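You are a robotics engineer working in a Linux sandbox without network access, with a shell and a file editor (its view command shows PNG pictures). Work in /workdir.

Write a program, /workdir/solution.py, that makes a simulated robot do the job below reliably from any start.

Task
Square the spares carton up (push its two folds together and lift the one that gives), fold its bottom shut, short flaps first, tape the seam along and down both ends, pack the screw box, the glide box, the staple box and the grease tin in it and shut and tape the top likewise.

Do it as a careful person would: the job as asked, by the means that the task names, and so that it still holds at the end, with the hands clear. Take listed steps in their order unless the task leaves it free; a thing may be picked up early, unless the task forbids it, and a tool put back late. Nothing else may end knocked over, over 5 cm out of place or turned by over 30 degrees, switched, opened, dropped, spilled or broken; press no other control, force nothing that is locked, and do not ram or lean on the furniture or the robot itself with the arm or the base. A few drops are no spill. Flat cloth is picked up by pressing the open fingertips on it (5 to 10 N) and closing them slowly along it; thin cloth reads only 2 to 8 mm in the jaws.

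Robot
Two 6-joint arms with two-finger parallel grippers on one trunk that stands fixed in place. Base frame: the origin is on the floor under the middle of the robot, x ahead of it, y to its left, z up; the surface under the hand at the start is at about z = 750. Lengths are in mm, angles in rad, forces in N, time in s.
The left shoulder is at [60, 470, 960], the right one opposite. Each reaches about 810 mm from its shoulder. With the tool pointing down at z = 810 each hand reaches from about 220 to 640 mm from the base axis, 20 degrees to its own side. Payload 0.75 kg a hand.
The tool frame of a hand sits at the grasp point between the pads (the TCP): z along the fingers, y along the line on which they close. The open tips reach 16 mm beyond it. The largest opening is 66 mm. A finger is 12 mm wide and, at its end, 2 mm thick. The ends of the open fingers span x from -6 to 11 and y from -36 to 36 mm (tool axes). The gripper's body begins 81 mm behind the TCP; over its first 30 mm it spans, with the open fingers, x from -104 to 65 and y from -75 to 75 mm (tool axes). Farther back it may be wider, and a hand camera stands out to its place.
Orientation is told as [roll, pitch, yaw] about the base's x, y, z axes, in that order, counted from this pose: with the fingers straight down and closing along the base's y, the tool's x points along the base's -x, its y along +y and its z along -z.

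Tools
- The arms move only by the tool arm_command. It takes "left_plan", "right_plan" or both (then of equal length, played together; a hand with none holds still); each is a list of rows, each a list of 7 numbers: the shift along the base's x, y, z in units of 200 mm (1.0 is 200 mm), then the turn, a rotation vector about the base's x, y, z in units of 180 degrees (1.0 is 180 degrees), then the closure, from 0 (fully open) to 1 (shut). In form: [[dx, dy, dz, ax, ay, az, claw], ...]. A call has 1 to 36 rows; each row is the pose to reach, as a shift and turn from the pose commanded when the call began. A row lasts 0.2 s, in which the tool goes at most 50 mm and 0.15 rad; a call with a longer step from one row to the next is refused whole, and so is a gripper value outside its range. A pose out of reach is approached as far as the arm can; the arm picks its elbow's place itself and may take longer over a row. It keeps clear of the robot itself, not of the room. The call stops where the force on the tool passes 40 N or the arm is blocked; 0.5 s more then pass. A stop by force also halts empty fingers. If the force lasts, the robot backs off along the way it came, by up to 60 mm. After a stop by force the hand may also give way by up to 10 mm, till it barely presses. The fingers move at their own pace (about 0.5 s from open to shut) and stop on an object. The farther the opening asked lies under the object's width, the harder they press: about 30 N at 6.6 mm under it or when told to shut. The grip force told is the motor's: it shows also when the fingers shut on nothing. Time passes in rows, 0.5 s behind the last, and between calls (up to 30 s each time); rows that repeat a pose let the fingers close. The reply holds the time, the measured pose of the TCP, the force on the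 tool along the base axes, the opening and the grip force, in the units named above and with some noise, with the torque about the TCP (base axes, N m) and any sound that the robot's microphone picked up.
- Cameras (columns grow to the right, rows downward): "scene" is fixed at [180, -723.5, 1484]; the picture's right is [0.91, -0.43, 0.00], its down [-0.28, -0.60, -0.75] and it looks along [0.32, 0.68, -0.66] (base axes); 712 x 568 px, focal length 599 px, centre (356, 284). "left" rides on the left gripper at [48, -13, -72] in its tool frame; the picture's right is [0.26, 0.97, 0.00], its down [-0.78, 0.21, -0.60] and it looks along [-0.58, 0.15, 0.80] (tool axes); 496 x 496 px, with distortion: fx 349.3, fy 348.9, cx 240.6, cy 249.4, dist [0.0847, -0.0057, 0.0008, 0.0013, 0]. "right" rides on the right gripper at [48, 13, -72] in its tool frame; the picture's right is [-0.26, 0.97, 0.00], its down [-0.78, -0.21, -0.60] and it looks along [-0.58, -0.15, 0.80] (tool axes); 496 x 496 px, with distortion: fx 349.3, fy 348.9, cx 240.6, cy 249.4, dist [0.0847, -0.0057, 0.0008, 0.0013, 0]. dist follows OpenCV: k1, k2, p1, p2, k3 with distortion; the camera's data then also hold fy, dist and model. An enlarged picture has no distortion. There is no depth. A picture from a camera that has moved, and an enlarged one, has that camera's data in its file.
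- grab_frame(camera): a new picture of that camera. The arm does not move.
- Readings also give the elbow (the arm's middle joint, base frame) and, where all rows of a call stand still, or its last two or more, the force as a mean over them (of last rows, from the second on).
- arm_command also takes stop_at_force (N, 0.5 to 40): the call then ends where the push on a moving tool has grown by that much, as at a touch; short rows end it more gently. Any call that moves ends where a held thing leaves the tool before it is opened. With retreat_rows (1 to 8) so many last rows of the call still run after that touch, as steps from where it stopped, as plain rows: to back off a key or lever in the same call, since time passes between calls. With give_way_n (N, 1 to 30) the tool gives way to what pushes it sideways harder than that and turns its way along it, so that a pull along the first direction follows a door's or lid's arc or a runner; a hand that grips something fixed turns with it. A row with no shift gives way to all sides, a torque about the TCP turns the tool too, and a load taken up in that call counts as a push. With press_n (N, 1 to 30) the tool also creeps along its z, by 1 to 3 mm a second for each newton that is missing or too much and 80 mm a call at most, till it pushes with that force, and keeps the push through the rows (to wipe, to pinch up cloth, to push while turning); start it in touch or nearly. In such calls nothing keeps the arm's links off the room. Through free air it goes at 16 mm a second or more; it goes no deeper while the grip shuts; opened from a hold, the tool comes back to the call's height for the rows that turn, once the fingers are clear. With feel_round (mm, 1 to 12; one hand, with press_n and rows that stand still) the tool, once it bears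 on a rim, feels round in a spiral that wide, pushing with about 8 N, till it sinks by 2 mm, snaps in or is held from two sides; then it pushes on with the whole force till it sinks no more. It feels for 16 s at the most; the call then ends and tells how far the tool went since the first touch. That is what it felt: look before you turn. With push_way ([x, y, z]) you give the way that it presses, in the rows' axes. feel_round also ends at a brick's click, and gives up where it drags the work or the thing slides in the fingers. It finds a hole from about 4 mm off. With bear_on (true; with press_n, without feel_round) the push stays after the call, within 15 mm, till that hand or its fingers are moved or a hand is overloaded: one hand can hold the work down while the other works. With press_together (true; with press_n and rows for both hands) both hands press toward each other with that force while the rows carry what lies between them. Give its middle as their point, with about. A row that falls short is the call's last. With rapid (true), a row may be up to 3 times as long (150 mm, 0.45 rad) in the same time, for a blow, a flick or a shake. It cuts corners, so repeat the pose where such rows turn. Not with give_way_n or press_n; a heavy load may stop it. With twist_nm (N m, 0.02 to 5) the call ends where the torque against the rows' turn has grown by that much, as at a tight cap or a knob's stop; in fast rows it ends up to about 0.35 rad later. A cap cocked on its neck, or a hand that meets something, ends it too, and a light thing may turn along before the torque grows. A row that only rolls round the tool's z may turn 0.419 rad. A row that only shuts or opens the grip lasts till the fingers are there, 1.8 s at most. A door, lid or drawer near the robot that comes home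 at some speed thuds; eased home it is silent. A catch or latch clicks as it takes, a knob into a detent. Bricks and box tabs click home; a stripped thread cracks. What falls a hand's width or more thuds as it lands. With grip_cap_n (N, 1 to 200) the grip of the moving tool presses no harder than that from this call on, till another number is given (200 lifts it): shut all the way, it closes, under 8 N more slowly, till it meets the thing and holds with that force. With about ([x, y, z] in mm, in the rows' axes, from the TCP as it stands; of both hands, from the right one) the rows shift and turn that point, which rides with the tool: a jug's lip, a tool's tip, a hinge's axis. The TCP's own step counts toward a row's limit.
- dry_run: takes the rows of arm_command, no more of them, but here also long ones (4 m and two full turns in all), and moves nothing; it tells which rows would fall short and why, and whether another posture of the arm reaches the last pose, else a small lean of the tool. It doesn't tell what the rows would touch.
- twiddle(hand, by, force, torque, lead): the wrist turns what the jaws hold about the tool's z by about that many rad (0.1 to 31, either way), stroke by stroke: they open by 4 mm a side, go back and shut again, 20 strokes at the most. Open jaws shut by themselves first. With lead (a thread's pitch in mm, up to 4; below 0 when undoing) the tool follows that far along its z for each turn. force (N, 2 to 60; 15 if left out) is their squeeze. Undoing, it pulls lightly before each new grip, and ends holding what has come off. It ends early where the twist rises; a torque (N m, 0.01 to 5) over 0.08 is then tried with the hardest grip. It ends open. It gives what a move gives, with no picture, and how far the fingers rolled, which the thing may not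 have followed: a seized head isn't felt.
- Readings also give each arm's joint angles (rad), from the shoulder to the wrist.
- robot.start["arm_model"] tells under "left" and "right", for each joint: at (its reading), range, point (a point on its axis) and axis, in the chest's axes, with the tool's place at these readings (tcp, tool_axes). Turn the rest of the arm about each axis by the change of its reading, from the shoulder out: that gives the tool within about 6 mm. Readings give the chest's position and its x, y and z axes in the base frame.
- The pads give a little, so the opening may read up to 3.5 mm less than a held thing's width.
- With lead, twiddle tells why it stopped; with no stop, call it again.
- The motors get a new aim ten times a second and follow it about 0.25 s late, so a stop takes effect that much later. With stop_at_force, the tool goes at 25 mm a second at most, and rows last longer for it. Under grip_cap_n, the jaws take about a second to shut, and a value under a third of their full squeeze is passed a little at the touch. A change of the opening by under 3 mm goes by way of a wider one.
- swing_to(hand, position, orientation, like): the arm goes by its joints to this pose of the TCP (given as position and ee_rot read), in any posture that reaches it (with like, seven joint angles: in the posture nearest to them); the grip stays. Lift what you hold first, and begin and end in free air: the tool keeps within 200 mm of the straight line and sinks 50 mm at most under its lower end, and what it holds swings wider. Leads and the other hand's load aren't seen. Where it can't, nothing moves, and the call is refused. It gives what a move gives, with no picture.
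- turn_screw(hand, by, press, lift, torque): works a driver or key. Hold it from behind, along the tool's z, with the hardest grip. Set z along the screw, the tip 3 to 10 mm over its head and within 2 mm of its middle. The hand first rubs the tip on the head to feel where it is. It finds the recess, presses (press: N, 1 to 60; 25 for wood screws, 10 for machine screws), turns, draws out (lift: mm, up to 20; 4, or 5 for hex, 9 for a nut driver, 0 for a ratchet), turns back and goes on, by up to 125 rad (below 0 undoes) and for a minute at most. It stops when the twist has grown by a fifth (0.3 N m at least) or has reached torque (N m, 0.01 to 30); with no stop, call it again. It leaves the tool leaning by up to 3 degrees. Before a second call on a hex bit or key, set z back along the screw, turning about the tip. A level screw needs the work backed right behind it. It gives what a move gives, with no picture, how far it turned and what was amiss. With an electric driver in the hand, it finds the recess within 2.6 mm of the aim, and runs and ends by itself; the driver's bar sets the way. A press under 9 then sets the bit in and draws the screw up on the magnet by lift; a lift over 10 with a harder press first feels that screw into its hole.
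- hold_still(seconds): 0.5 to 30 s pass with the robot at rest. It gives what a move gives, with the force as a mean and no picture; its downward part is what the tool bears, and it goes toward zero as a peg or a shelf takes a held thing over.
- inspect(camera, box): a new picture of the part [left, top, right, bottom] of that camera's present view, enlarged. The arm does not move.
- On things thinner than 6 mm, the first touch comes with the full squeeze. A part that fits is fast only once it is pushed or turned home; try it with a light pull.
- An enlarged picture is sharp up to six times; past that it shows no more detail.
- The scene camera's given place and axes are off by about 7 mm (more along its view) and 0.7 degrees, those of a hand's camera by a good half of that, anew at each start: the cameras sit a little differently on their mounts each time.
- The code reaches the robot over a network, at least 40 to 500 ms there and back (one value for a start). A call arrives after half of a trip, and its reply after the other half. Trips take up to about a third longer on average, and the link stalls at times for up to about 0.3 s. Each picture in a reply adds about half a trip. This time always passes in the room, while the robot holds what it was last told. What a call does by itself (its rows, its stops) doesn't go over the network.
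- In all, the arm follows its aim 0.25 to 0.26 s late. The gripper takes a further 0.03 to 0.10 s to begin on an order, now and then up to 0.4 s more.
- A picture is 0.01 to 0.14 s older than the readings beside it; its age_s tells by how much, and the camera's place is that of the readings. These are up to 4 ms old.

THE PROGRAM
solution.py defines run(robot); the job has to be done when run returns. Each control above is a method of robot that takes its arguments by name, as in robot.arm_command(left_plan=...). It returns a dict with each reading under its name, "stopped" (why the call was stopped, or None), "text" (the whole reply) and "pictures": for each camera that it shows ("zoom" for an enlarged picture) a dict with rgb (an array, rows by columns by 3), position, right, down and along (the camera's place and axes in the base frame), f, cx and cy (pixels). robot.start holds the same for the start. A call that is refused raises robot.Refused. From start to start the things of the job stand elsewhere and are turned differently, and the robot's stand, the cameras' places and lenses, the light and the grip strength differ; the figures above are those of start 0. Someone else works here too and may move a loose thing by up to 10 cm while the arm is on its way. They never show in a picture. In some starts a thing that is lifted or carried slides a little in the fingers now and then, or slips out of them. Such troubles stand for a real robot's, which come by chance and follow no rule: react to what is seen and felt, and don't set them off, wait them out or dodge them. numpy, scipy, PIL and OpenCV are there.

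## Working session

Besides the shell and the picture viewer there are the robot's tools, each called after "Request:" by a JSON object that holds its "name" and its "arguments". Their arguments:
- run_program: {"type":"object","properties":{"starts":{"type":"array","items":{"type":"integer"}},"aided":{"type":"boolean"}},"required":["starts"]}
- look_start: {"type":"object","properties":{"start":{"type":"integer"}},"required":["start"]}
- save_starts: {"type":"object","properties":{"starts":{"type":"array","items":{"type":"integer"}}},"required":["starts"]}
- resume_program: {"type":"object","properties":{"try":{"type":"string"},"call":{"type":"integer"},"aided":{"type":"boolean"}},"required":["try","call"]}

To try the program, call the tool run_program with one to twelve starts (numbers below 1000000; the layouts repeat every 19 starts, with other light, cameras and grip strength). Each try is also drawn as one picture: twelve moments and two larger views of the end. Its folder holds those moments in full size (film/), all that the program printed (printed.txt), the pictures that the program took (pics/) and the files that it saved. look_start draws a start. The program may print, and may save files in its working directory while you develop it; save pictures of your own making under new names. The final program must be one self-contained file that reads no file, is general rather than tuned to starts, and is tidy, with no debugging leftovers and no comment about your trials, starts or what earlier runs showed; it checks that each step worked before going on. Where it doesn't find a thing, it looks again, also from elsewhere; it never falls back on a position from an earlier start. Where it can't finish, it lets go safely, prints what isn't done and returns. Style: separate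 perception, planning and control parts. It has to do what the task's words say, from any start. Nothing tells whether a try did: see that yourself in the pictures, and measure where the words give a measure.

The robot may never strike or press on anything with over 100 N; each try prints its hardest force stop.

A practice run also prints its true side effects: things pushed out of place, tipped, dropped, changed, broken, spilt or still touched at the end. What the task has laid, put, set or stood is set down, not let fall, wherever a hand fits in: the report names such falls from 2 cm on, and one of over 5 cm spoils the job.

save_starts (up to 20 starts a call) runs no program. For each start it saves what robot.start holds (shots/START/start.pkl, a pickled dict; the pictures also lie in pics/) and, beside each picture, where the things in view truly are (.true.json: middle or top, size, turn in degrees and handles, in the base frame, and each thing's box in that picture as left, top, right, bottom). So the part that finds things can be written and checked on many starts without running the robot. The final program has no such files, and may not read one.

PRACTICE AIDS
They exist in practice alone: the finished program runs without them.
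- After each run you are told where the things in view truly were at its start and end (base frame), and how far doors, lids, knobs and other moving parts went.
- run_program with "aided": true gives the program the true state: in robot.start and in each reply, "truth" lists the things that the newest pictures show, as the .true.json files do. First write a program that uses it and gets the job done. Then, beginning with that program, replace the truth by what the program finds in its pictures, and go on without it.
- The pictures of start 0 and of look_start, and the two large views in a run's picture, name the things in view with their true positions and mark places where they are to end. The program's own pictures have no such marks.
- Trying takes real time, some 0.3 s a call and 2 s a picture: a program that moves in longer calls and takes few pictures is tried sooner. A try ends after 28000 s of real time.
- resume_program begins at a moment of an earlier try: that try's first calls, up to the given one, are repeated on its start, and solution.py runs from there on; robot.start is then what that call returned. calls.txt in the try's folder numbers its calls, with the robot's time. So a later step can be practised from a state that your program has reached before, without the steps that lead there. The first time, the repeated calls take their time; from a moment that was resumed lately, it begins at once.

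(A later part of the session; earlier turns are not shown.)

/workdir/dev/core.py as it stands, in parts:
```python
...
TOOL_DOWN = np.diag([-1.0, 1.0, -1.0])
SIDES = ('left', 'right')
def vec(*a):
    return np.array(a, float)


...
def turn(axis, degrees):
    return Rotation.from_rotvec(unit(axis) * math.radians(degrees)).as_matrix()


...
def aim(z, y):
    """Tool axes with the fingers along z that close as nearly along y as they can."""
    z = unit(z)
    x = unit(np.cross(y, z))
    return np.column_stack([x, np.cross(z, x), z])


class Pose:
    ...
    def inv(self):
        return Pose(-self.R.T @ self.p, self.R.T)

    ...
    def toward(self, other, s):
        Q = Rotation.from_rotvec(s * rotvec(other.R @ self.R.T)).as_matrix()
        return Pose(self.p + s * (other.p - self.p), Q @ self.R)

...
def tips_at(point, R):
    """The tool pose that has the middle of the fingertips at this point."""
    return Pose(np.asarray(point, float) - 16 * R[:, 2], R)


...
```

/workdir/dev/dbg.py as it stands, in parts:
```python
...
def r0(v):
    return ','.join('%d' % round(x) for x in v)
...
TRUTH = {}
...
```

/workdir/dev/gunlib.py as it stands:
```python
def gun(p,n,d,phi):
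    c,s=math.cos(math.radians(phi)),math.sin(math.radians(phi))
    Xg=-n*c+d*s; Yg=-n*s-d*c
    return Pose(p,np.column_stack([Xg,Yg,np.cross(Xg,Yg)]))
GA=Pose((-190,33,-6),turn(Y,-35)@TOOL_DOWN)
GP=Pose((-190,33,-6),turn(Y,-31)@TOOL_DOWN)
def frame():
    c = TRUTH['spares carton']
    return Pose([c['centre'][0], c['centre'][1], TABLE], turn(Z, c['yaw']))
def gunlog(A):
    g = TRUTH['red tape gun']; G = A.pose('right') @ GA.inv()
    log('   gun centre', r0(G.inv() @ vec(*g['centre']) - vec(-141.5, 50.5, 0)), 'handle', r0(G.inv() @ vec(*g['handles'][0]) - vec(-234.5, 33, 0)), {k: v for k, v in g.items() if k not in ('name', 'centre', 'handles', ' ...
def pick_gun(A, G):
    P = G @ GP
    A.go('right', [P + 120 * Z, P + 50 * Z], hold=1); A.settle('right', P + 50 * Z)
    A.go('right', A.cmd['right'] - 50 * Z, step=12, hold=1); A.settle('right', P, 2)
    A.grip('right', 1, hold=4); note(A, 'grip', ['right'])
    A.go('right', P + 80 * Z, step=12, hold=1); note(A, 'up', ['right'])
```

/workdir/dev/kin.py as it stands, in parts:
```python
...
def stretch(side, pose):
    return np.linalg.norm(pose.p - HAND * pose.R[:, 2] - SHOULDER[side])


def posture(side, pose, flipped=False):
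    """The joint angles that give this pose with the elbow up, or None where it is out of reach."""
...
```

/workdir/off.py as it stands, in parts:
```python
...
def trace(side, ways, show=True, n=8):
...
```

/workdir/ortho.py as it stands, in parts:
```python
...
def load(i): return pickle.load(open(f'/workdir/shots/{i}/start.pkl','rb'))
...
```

View /workdir/view/a.png

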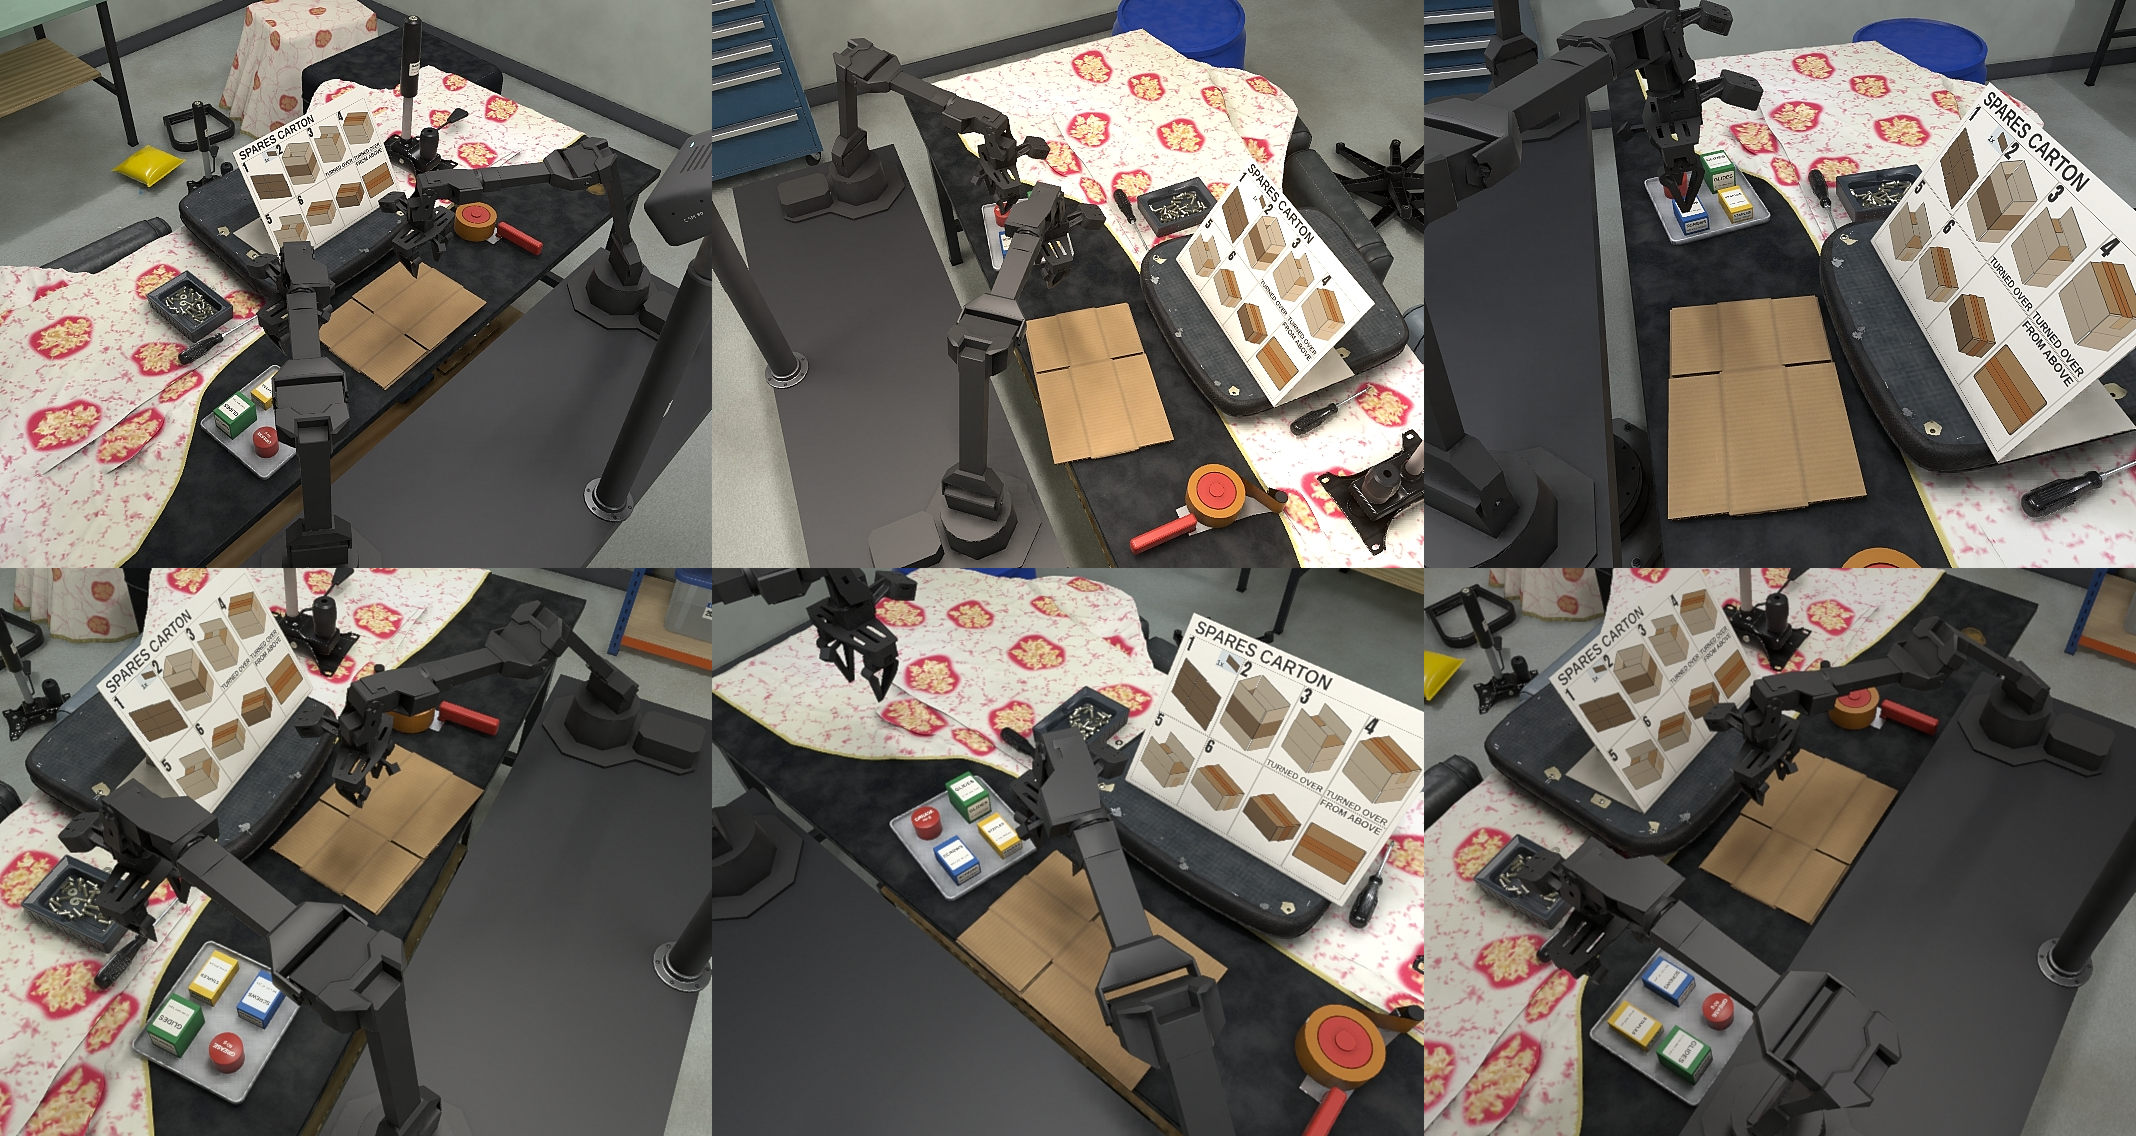

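```bash
cd /workdir && cat > /tmp/k.py <<'E'
import sys; sys.path.insert(0,'/workdir')
from off import *
import glob
GB=lambda s,x=-190: Pose((x,33,-6),turn(Y,-s)@turn(Z,180)@TOOL_DOWN)
for k in range(19):
    T={}
    for f in glob.glob('shots/%d/pics/*.true.json'%k):
        j=json.load(open(f)); j=j if isinstance(j,list) else j.get('things',j)
        for t in j: T[t['name']]=t
    c=T.get('spares carton'); g=T.get('red tape gun'); tr=T.get('picking tray')
    s='%2d'%k
    if c: s+=' carton %s %d'%(np.array(c['centre'][:2]).astype(int),c['yaw'])
    if tr: s+=' tray %s %d'%(np.array(tr['centre'][:2]).astype(int),tr['yaw'])
    if g:
        h=vec(*g['centre'])-vec(*g['handles'][0]); yaw=math.degrees(math.atan2(h[1],h[0])-math.atan2(17.5,93))
        R=turn(Z,yaw); G=Pose(vec(*g['centre'])-R@vec(-141.5,50.5,0),R)
        s+=' gun %s %d'%(G.p[:2].round(),yaw)
        for sl in (0,25,45):
            P=G@GB(sl); q=posture('right',P); s+=' | %d el%.2f p%.2f sp%.2f'%(stretch('right',P),q[3],q[5],q[6])
    print(s)
H=GB(52)
def path(th,xc,yc,top,l0=35):
    K=Pose((xc,yc,top),turn(Z,th-180)); u=K.R[:,0]
    W=lambda a,z,l: gun(K@vec(a,0,z),Z,-u,l)@H
    return [W(*w) for w in ((160,40,l0),(150,-50,l0),(110,-50,l0),(110,0,l0),(90,5,25),(0,5,0),(-100,5,-35),(-115,0,-48),(-115,-52,-48),(-135,-45,-20),(-150,40,-10))]
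for th in (115,122,130,140):
  for yc in (-60,-120,-180):
    s=''
    for xc in (330,390,445):
      for top in (924,848):
        w=path(th,xc,yc,top); a,b=trace('right',w,False); 
        pm=min((posture('right',p.toward(q,t)) if posture('right',p.toward(q,t)) is not None else np.zeros(7))[5] for p,q in zip(w,w[1:]) for t in np.linspace(0,1,5))
        s+='  %5.2f/%.2f/%d'%(a,pm,max(stretch('right',p) for p in w))
    print(th,yc,s)
E
python3 /tmp/k.py
```

```text
 0 carton [ 442 -150] -101 tray [423 221] 64
 1 carton [ 429 -150] -90 tray [425 241] -26
 2 carton [341  27] -91 tray [382 284] -12
 3 carton [350 -94] -89 tray [384 304] -161
 4 carton [ 407 -150] -100 tray [410 236] -11
 5 tray [439 298] -180
 6 carton [ 429 -200] -90 tray [418 117] 166
 7 carton [ 389 -217] -97 tray [388 190] 9
 8 carton [ 393 -140] -91 tray [369 145] 98
 9 carton [329   0] -90 tray [304 386] 88
10 carton [336 -64] -93 tray [326 284] 19
11 carton [ 370 -106] -92 tray [327 176] 96
12 carton [385 -47] -100 tray [416 371] 0
13 carton [434 -67] -83 tray [438 367] 114
14 carton [329   0] -90 tray [300 362] 5
15 carton [ 362 -162] -89 tray [321 210] -167
16 carton [421 -57] -90 tray [416 279] 2
17 carton [ 379 -100] -90 tray [380 180] -90
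18 carton [ 404 -136] -107 tray [385 308] 109
115 -60   -9.00/0.00/713  -9.00/0.00/694  -9.00/0.00/717  -9.00/0.00/698  -9.00/0.00/725  -9.00/0.00/706
115 -120   -9.00/0.00/657  -9.00/0.00/635  -9.00/0.00/661  -9.00/0.00/639  -9.00/0.00/669  -9.00/0.00/648
115 -180    0.25/0.89/601   0.37/0.64/577   0.22/0.90/605   0.34/0.65/582  -9.00/0.00/614   0.29/0.68/591
122 -60   -9.00/0.00/682  -9.00/0.00/661  -9.00/0.00/683  -9.00/0.00/663  -9.00/0.00/689  -9.00/0.00/669
122 -120   -9.00/0.00/626   0.17/0.63/603  -9.00/0.00/627   0.14/0.67/605  -9.00/0.00/633  -9.00/0.00/611
122 -180    0.41/0.92/570   0.51/0.66/545   0.50/0.92/572   0.50/0.67/547   0.53/0.96/578   0.47/0.71/554
130 -60   -9.00/0.00/644  -9.00/0.00/622  -9.00/0.00/643  -9.00/0.00/621  -9.00/0.00/646  -9.00/0.00/624
130 -120    0.43/0.91/588   0.43/0.66/564   0.48/0.95/587   0.44/0.70/562  -9.00/0.00/607   0.42/0.75/577
130 -180    0.54/0.94/533   0.64/0.69/507   0.61/0.95/564   0.65/0.69/531  -9.00/0.00/612   0.45/0.71/582
140 -60    0.42/0.96/593   0.40/0.71/569  -9.00/0.00/617   0.42/0.76/588  -9.00/0.00/666  -9.00/0.00/639
140 -120    0.63/0.95/560   0.62/0.69/527  -9.00/0.00/613   0.45/0.71/583  -9.00/0.00/663  -9.00/0.00/636
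140 -180    0.53/0.94/561   0.66/0.69/529  -9.00/0.00/615   0.44/0.66/585  -9.00/0.00/664  -9.00/0.00/637
```

```bash
cd /workdir
cat > dev/j1.py <<'E'
def heading(theta, x, y, z):
    return Pose((x, y, z), turn(Z, theta - 180))
def box_frame():
    c = TRUTH['spares carton']; a = turn(Z, c['yaw']) @ X
    lw = TRUTH['left wall']; d = vec(*lw['centre']) - vec(*c['centre'])
    if d @ a > 0: a = -a
    n = np.cross(Z, a); n *= np.sign(n @ d)
    t = math.radians(lw['now'])
    p = vec(*c['centre']) + 76.75 * (n * math.sin(t) + a * math.cos(t))
    return Pose(p, np.column_stack([a, np.cross(Z, a), Z]))
def kpose(K): return '%s th%.0f' % (r0(K.p), math.degrees(math.atan2(K.R[1, 0], K.R[0, 0])) + 180)
END = {'left': -1, 'right': 1}
def clasp(K, side, gap, psi=0, lam=35):
    a = -K.R[:, 0] * END[side]
    e = K.R @ vec(0, math.sin(math.radians(psi)), math.cos(math.radians(psi)))
    z = a * math.cos(math.radians(lam)) - e * math.sin(math.radians(lam))
    return tips_at(K.p - a * gap, aim(z, np.cross(e, a)))
def finger(K, side, at, lean, roll=0, tip=0, swing=0):
    """at: (toward own end, toward own long flap, up). roll lifts the finger on the own flap's side."""
    m = END[side]; a = turn(Z, swing) @ K.R[:, 0] * -m
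    z = a * math.sin(math.radians(lean)) - Z * math.cos(math.radians(lean))
    R = aim(z, np.cross(Z, a)) @ turn(Z, roll)
    return Pose(K @ vec(m * at[0], -m * at[1], at[2]) - R @ vec(3, tip, 16), R)
E
cat > /tmp/k.py <<'E'
import sys; sys.path.insert(0,'/workdir')
from off import *
exec(open('dev/j1.py').read())
for xc in (330,400):
  K=heading(130,xc,-150,874)
  for s in SIDES:
    print(xc,s)
    F=lambda *a,**k: finger(K,s,*a,**k)
    P=F((14,85,92),52,62,33); print('inner',K.inv()@(P@vec(3,-33,16)),'big',K.inv()@(P@vec(-108,0,-100)),'small',K.inv()@(P@vec(65,0,-72)))
    print(trace(s,[clasp(K,s,165),F((150,0,90),30),F((65,0,88),30),F((72,0,20),30),F((20,100,150),50,25,33),F((14,85,92),52,62,33),F((14,35,88),52,62,33),F((4,100,105),44),F((4,18,45),44)]))
E
python3 /tmp/k.py
```

```text
330 left
inner [-49.88  54.01  46.08] big [-91.26 -28.5  181.52] small [-119.2   124.25  100.28]
0 [216. -14. 883.] 364 [ 1.43  0.36  0.    2.05 -1.86  0.47  2.24]
1 [230. -31. 979.] 478 [ 1.33  0.31  0.    1.52 -0.29  0.86  0.59]
2 [285. -96. 977.] 549 [ 1.25  0.59  0.    1.07 -0.22  1.    0.45]
3 [280. -91. 909.] 523 [ 1.26  0.62  0.    1.25 -0.27  0.8   0.53]
4 [ 357.  -76. 1026.] 511 [ 1.14  0.42  0.    1.33 -0.38  0.56  0.06]
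5 [353. -74. 954.] 479 [ 1.14  0.48  0.    1.51 -0.7   0.34 -0.24]
6 [ 315. -106.  950.] 493 [ 1.25  0.53  0.    1.43 -0.79  0.42 -0.1 ]
7 [398. -76. 993.] 535 [ 1.06  0.56  0.    1.17 -0.21  0.66  0.3 ]
8 [ 335. -129.  933.] 539 [ 1.21  0.69  0.    1.14 -0.41  0.61  0.59]
(0.5316496050622889, np.float64(0.31004747411856215))
330 right
inner [ 49.88 -54.01  46.08] big [ 91.26  28.5  181.52] small [ 119.2  -124.25  100.28]
0 [ 444. -286.  883.] 495 [ 0.12  0.69  0.    1.43  0.76  1.66 -2.34]
1 [ 430. -269.  979.] 491 [ 0.28  0.35  0.    1.45  0.47  1.57 -2.05]
2 [ 375. -204.  977.] 465 [ 0.46  0.27  0.    1.59  0.51  1.44 -1.91]
3 [ 380. -209.  909.] 443 [ 0.45  0.35  0.    1.7   0.53  1.28 -2.03]
4 [ 303. -224. 1026.] 413 [ 0.36  0.07  0.    1.84  0.81  1.59 -1.61]
5 [ 307. -226.  954.] 387 [ 0.34  0.2   0.    1.95  0.84  1.46 -1.15]
6 [ 345. -194.  950.] 431 [ 0.38  0.34  0.    1.75  0.85  1.48 -1.09]
7 [ 262. -224.  993.] 368 [ 0.45 -0.03  0.    2.03  0.75  1.43 -2.05]
8 [ 325. -171.  933.] 419 [ 0.5   0.3   0.    1.81  0.78  1.32 -2.09]
(0.5304352013250702, np.float64(0.12453890826950564))
400 left
inner [-49.88  54.01  46.08] big [-91.26 -28.5  181.52] small [-119.2   124.25  100.28]
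0 [286. -14. 883.] 380 [ 1.25  0.39  0.    1.98 -2.04  0.34  2.29]
1 [300. -31. 979.] 498 [ 1.18  0.38  0.    1.41 -0.2   0.86  0.4 ]
2 [355. -96. 977.] 574 [ 1.13  0.71  0.    0.85 -0.15  1.07  0.29]
3 [350. -91. 909.] 548 [ 1.13  0.71  0.    1.08 -0.17  0.85  0.34]
4 [ 427.  -76. 1026.] 542 [ 1.01  0.55  0.    1.12 -0.18  0.61 -0.2 ]
5 [423. -74. 954.] 511 [ 1.02  0.58  0.    1.33 -0.34  0.34 -0.67]
6 [ 385. -106.  950.] 520 [ 1.11  0.62  0.    1.28 -0.51  0.4  -0.46]
7 [468. -76. 993.] 571 [ 0.94  0.72  0.    0.88 -0.07  0.77  0.1 ]
8 [ 405. -129.  933.] 567 [ 1.09  0.81  0.    0.92 -0.24  0.67  0.35]
(0.40787310002746613, np.float64(0.45678866699279297))
400 right
inner [ 49.88 -54.01  46.08] big [ 91.26  28.5  181.52] small [ 119.2  -124.25  100.28]
0 [ 514. -286.  883.] 564 [ 0.1   0.94  0.    0.94  0.78  1.84 -2.19]
1 [ 500. -269.  979.] 554 [ 0.24  0.61  0.    1.03  0.47  1.73 -2.  ]
2 [ 445. -204.  977.] 524 [ 0.4   0.48  0.    1.25  0.5   1.58 -1.91]
3 [ 450. -209.  909.] 505 [ 0.39  0.55  0.    1.37  0.5   1.42 -2.01]
4 [ 373. -224. 1026.] 472 [ 0.3   0.28  0.    1.55  0.79  1.69 -1.59]
5 [ 377. -226.  954.] 451 [ 0.29  0.39  0.    1.66  0.81  1.57 -1.11]
6 [ 415. -194.  950.] 495 [ 0.33  0.54  0.    1.42  0.83  1.6  -1.02]
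7 [ 332. -224.  993.] 425 [ 0.37  0.16  0.    1.78  0.72  1.52 -2.06]
8 [ 395. -171.  933.] 480 [ 0.43  0.48  0.    1.51  0.74  1.45 -2.05]
(0.28235849293468807, np.float64(0.1342880277188092))
```

```bash
cd /workdir; ls; cat dev/core.py dev/kin.py dev/dbg.py
```

```text
__pycache__
b.sh
dev
off.py
ortho.py
pics
runs
sheet.py
shots
solution.py
start0
v.sh
view
import math
import numpy as np
import cv2
from scipy.spatial.transform import Rotation

X, Y, Z = np.eye(3)
TABLE = 750.0
TOOL_DOWN = np.diag([-1.0, 1.0, -1.0])
SIDES = ('left', 'right')


def vec(*a):
    return np.array(a, float)


def unit(v):
    return np.asarray(v, float) / np.linalg.norm(v)


def turn(axis, degrees):
    return Rotation.from_rotvec(unit(axis) * math.radians(degrees)).as_matrix()


def rotvec(R):
    return Rotation.from_matrix(R).as_rotvec()


def aim(z, y):
    """Tool axes with the fingers along z that close as nearly along y as they can."""
    z = unit(z)
    x = unit(np.cross(y, z))
    return np.column_stack([x, np.cross(z, x), z])


class Pose:
    def __init__(self, p=(0, 0, 0), R=np.eye(3)):
        self.p, self.R = np.array(p, float), np.array(R, float)

    def __matmul__(self, other):
        if isinstance(other, Pose):
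            return Pose(self.p + self.R @ other.p, self.R @ other.R)
        return np.asarray(other, float) @ self.R.T + self.p

    def __add__(self, shift):
        return Pose(self.p + shift, self.R)

    def __sub__(self, shift):
        return Pose(self.p - shift, self.R)

    def inv(self):
        return Pose(-self.R.T @ self.p, self.R.T)

    def turned(self, axis, degrees, about):
        Q = turn(axis, degrees)
        return Pose(about + Q @ (self.p - about), Q @ self.R)

    def toward(self, other, s):
        Q = Rotation.from_rotvec(s * rotvec(other.R @ self.R.T)).as_matrix()
        return Pose(self.p + s * (other.p - self.p), Q @ self.R)

    def gap(self, other):
        return np.linalg.norm(other.p - self.p), np.linalg.norm(rotvec(other.R @ self.R.T))


def tips_at(point, R):
    """The tool pose that has the middle of the fingertips at this point."""
    return Pose(np.asarray(point, float) - 16 * R[:, 2], R)


class Arms:
    """Keeps the commanded poses and turns way points into rows."""

    def __init__(self, robot):
        self.robot = robot
        self.last = robot.start
        self.cmd = {s: self.pose(s) for s in SIDES}
        self.claw = {s: 0.0 if self.last[s + '_opening'] > 60 else 1.0 for s in SIDES}

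    def pose(self, side):
        R = Rotation.from_euler('xyz', self.last[side + '_ee_rot']).as_matrix() @ TOOL_DOWN
        return Pose(self.last[side + '_position'], R)

    def opening(self, side):
        return self.last[side + '_opening']

    def force(self, side):
        return np.array(self.last.get(side + '_mean force', self.last[side + '_ft_force']))

    def joints(self, side):
        return np.array(self.last[side + '_joint angles'])

    def swing(self, side, pose, like=None):
        angles = Rotation.from_matrix(pose.R @ TOOL_DOWN).as_euler('xyz')
        extra = {} if like is None else {'like': [float(q) for q in like]}
        self.last = self.robot.swing_to(hand=side, position=pose.p.tolist(), orientation=angles.tolist(), **extra)
        self.cmd[side] = self.pose(side) if self.last['stopped'] else pose
        return not self.last['stopped']

    def move(self, left=None, right=None, step=35.0, twist=0.12, claw=None, hold=0, **options):
        """Both hands pass their way points together. Returns False where the call was stopped."""
        ways = {s: [w] if isinstance(w, Pose) else list(w) for s, w in zip(SIDES, (left, right)) if w is not None}
        self.claw.update(claw or {})
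        for s in claw or {}:
            ways.setdefault(s, [self.cmd[s]])
        count = max(len(w) for w in ways.values())
        ways = {s: [self.cmd[s]] + w + w[-1:] * (count - len(w)) for s, w in ways.items()}
        rows = {s: [] for s in ways}
        for i in range(count):
            gaps = [w[i].gap(w[i + 1]) for w in ways.values()]
            n = max(1, math.ceil(max(max(d / step, a / twist) for d, a in gaps)))
            for s, w in ways.items():
                rows[s] += [w[i].toward(w[i + 1], (k + 1) / n) for k in range(n)]
        for r in rows.values():
            r += r[-1:] * hold
        total, at = len(next(iter(rows.values()))), 0
        while at < total:
            n = min(36, total - at)
            for s, r in rows.items():
                n = next((k for k in range(1, n) if self.cmd[s].gap(r[at + k])[1] > 2.9), n)
            plans = {s + '_plan': [self._row(s, q) for q in r[at:at + n]] for s, r in rows.items()}
            self.last = self.robot.arm_command(**plans, **options)
            at += n
            short = any('out of reach' in key for key in self.last)
            for s, r in rows.items():
                self.cmd[s] = self.pose(s) if self.last['stopped'] or short else r[at - 1]
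            if self.last['stopped'] or short:
                return False
        return True

    def _row(self, side, pose):
        base = self.cmd[side]
        return [*((pose.p - base.p) / 200).tolist(), *(rotvec(pose.R @ base.R.T) / math.pi).tolist(), self.claw[side]]

    def go(self, side, way, **options):
        return self.move(**{side: way}, **options)

    def grip(self, side, closure, **options):
        return self.move(claw={side: closure}, **options)

    def settle(self, side, pose, tol=1.0, tries=4, axes=(1, 1, 1)):
        """Leads the command past the joints' friction until the reading is at the pose."""
        for _ in range(tries):
            now = self.pose(side)
            miss, twist = (pose.p - now.p) * axes, rotvec(pose.R @ now.R.T)
            if np.linalg.norm(miss) < tol:
                break
            cmd = self.cmd[side]
            if not self.go(side, Pose(cmd.p + miss, Rotation.from_rotvec(0.7 * twist).as_matrix() @ cmd.R), step=8, hold=1):
                break


SHOULDER = {'left': vec(60, 470, 960), 'right': vec(60, -470, 960)}
UPPER_ARM, FOREARM, HAND = math.hypot(59.5, 300), 300.0, 199.7
JOINT_RANGE = np.array([[-3.05, 3.05], [-1.815, 1.22], [-9, 9], [0.035, 3.1], [-3.05, 3.05], [-1.83, 2.2], [-3.05, 3.05]])


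def stretch(side, pose):
    return np.linalg.norm(pose.p - HAND * pose.R[:, 2] - SHOULDER[side])


def posture(side, pose, flipped=False):
    """The joint angles that give this pose with the elbow up, or None where it is out of reach."""
    w = pose.p - HAND * pose.R[:, 2] - SHOULDER[side]
    d = np.linalg.norm(w)
    if d >= UPPER_ARM + FOREARM:
        return None
    bearing, rise = math.atan2(w[1], w[0]), math.asin(w[2] / d)
    upper = rise + math.acos((UPPER_ARM ** 2 + d * d - FOREARM ** 2) / (2 * UPPER_ARM * d))
    fore = math.acos((FOREARM ** 2 + d * d - UPPER_ARM ** 2) / (2 * FOREARM * d)) - rise
    lean = math.atan2(300, 59.5) - upper
    link = Rotation.from_euler('ZY', [bearing, fore]).as_matrix()
    W = link.T @ np.column_stack([pose.R[:, 2], pose.R[:, 1], -pose.R[:, 0]])
    s = -1 if flipped else 1
    roll, pitch = math.atan2(s * W[1, 0], -s * W[2, 0]), s * math.acos(np.clip(W[0, 0], -1, 1))
    spin = math.atan2(s * W[0, 1], s * W[0, 2])
    m = -1 if side == 'left' else 1
    return vec(m * bearing, lean, 0, fore - lean + math.pi / 2, m * roll, pitch, m * spin)


def leeway(q):
    """How far the nearest joint is from its stop, in rad."""
    return -9.0 if q is None else float(np.min(np.minimum(q - JOINT_RANGE[:, 0], JOINT_RANGE[:, 1] - q)))


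def forward(side, q):
    m = -1 if side == 'left' else 1
    base = Rotation.from_euler('ZY', [m * q[0], q[1]])
    fore = base * Rotation.from_euler('y', q[3] - math.pi / 2)
    L = (fore * Rotation.from_euler('XYX', [m * q[4], q[5], m * q[6]])).as_matrix()
    wrist = SHOULDER[side] + base.apply([59.5, 0, 300]) + fore.apply([FOREARM, 0, 0])
    return Pose(wrist + HAND * L[:, 0], np.column_stack([-L[:, 2], L[:, 1], L[:, 0]]))


def by_joints(side, start, end, n=12):
    """Way points on a straight line whose turns are those of an even run of the joints."""
    a, b = posture(side, start), posture(side, end)
    return [Pose(start.p + s * (end.p - start.p), forward(side, a + s * (b - a)).R) for s in np.linspace(0, 1, n + 1)[1:]]

LOG = open('log.txt', 'w')
def log(*a):
    print(*a, file=LOG, flush=True)
def r1(v):
    return np.round(np.asarray(v, float), 1).tolist()
def r0(v):
    return ','.join('%d' % round(x) for x in v)
def note(A, tag, sides=SIDES):
    r = A.last
    s = '%s t=%.1f' % (tag, r['t'])
    for h in sides:
        m = A.pose(h)
        s += ' | %s p=%s e=%s a=%.1f F=%s o=%.1f/%.0f' % (h[0], r0(m.p), r0(m.p - A.cmd[h].p), np.degrees(m.gap(A.cmd[h])[1]), r0(A.force(h)), A.opening(h), r[h + '_finger_force'])
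    ex = [l for l in r['text'].split('\n') if not l.startswith(('t:', 'left_', 'right_', 'chest', 'left joints', 'right joints', 'stops so'))]
    log(s, *[e[:150] if 'as much as was asked' not in e else 'TOUCH' for e in ex])
TRUTH = {}
def snap(A, tag='', cam='scene', box=None):
    r = A.robot.grab_frame(camera=cam) if box is None else A.robot.inspect(camera=cam, box=[int(b) for b in box])
    pic = r['pictures'][cam if box is None else 'zoom']
    snap.n = getattr(snap, 'n', 0) + 1
    cv2.imwrite('v%02d_%s.jpg' % (snap.n, tag), pic['rgb'][:, :, ::-1], [1, 92])
    now = {t['name'].replace('spares carton ', ''): t for t in r.get('truth', [])}
    TRUTH.update(now)
    s = ' '.join('%s=%g' % (''.join(w[0] for w in n.split()), t['now']) for n, t in sorted(now.items()) if 'now' in t)
    for n in ('spares carton', 'red tape gun'):
        if n in now: s += ' | %s %s y%d t%s' % (n[-3:], r0(now[n]['centre']), now[n]['yaw'], now[n]['tilt'])
    log('  snap', snap.n, tag, s)
    return pic
def around(A, p, r, cam='scene'):
    c = A.robot.start['pictures'][cam] if cam in A.robot.start.get('pictures', {}) else around.cam
    d = np.array(p, float) - c['position']
    z = d @ c['along']
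    u, v, k = c['cx'] + c['f'] * (d @ c['right']) / z, c['cy'] + c['f'] * (d @ c['down']) / z, c['f'] * r / z
    return [max(0, u - k), max(0, v - k * .8), min(712, u + k), min(568, v + k * .8)]
def begin(robot):
    A = Arms(robot)
    TRUTH.update({t['name'].replace('spares carton ', ''): t for t in robot.start.get('truth', [])})
    if 'scene' not in robot.start.get('pictures', {}):
        around.cam = snap(A, 'begin')
    return A
```

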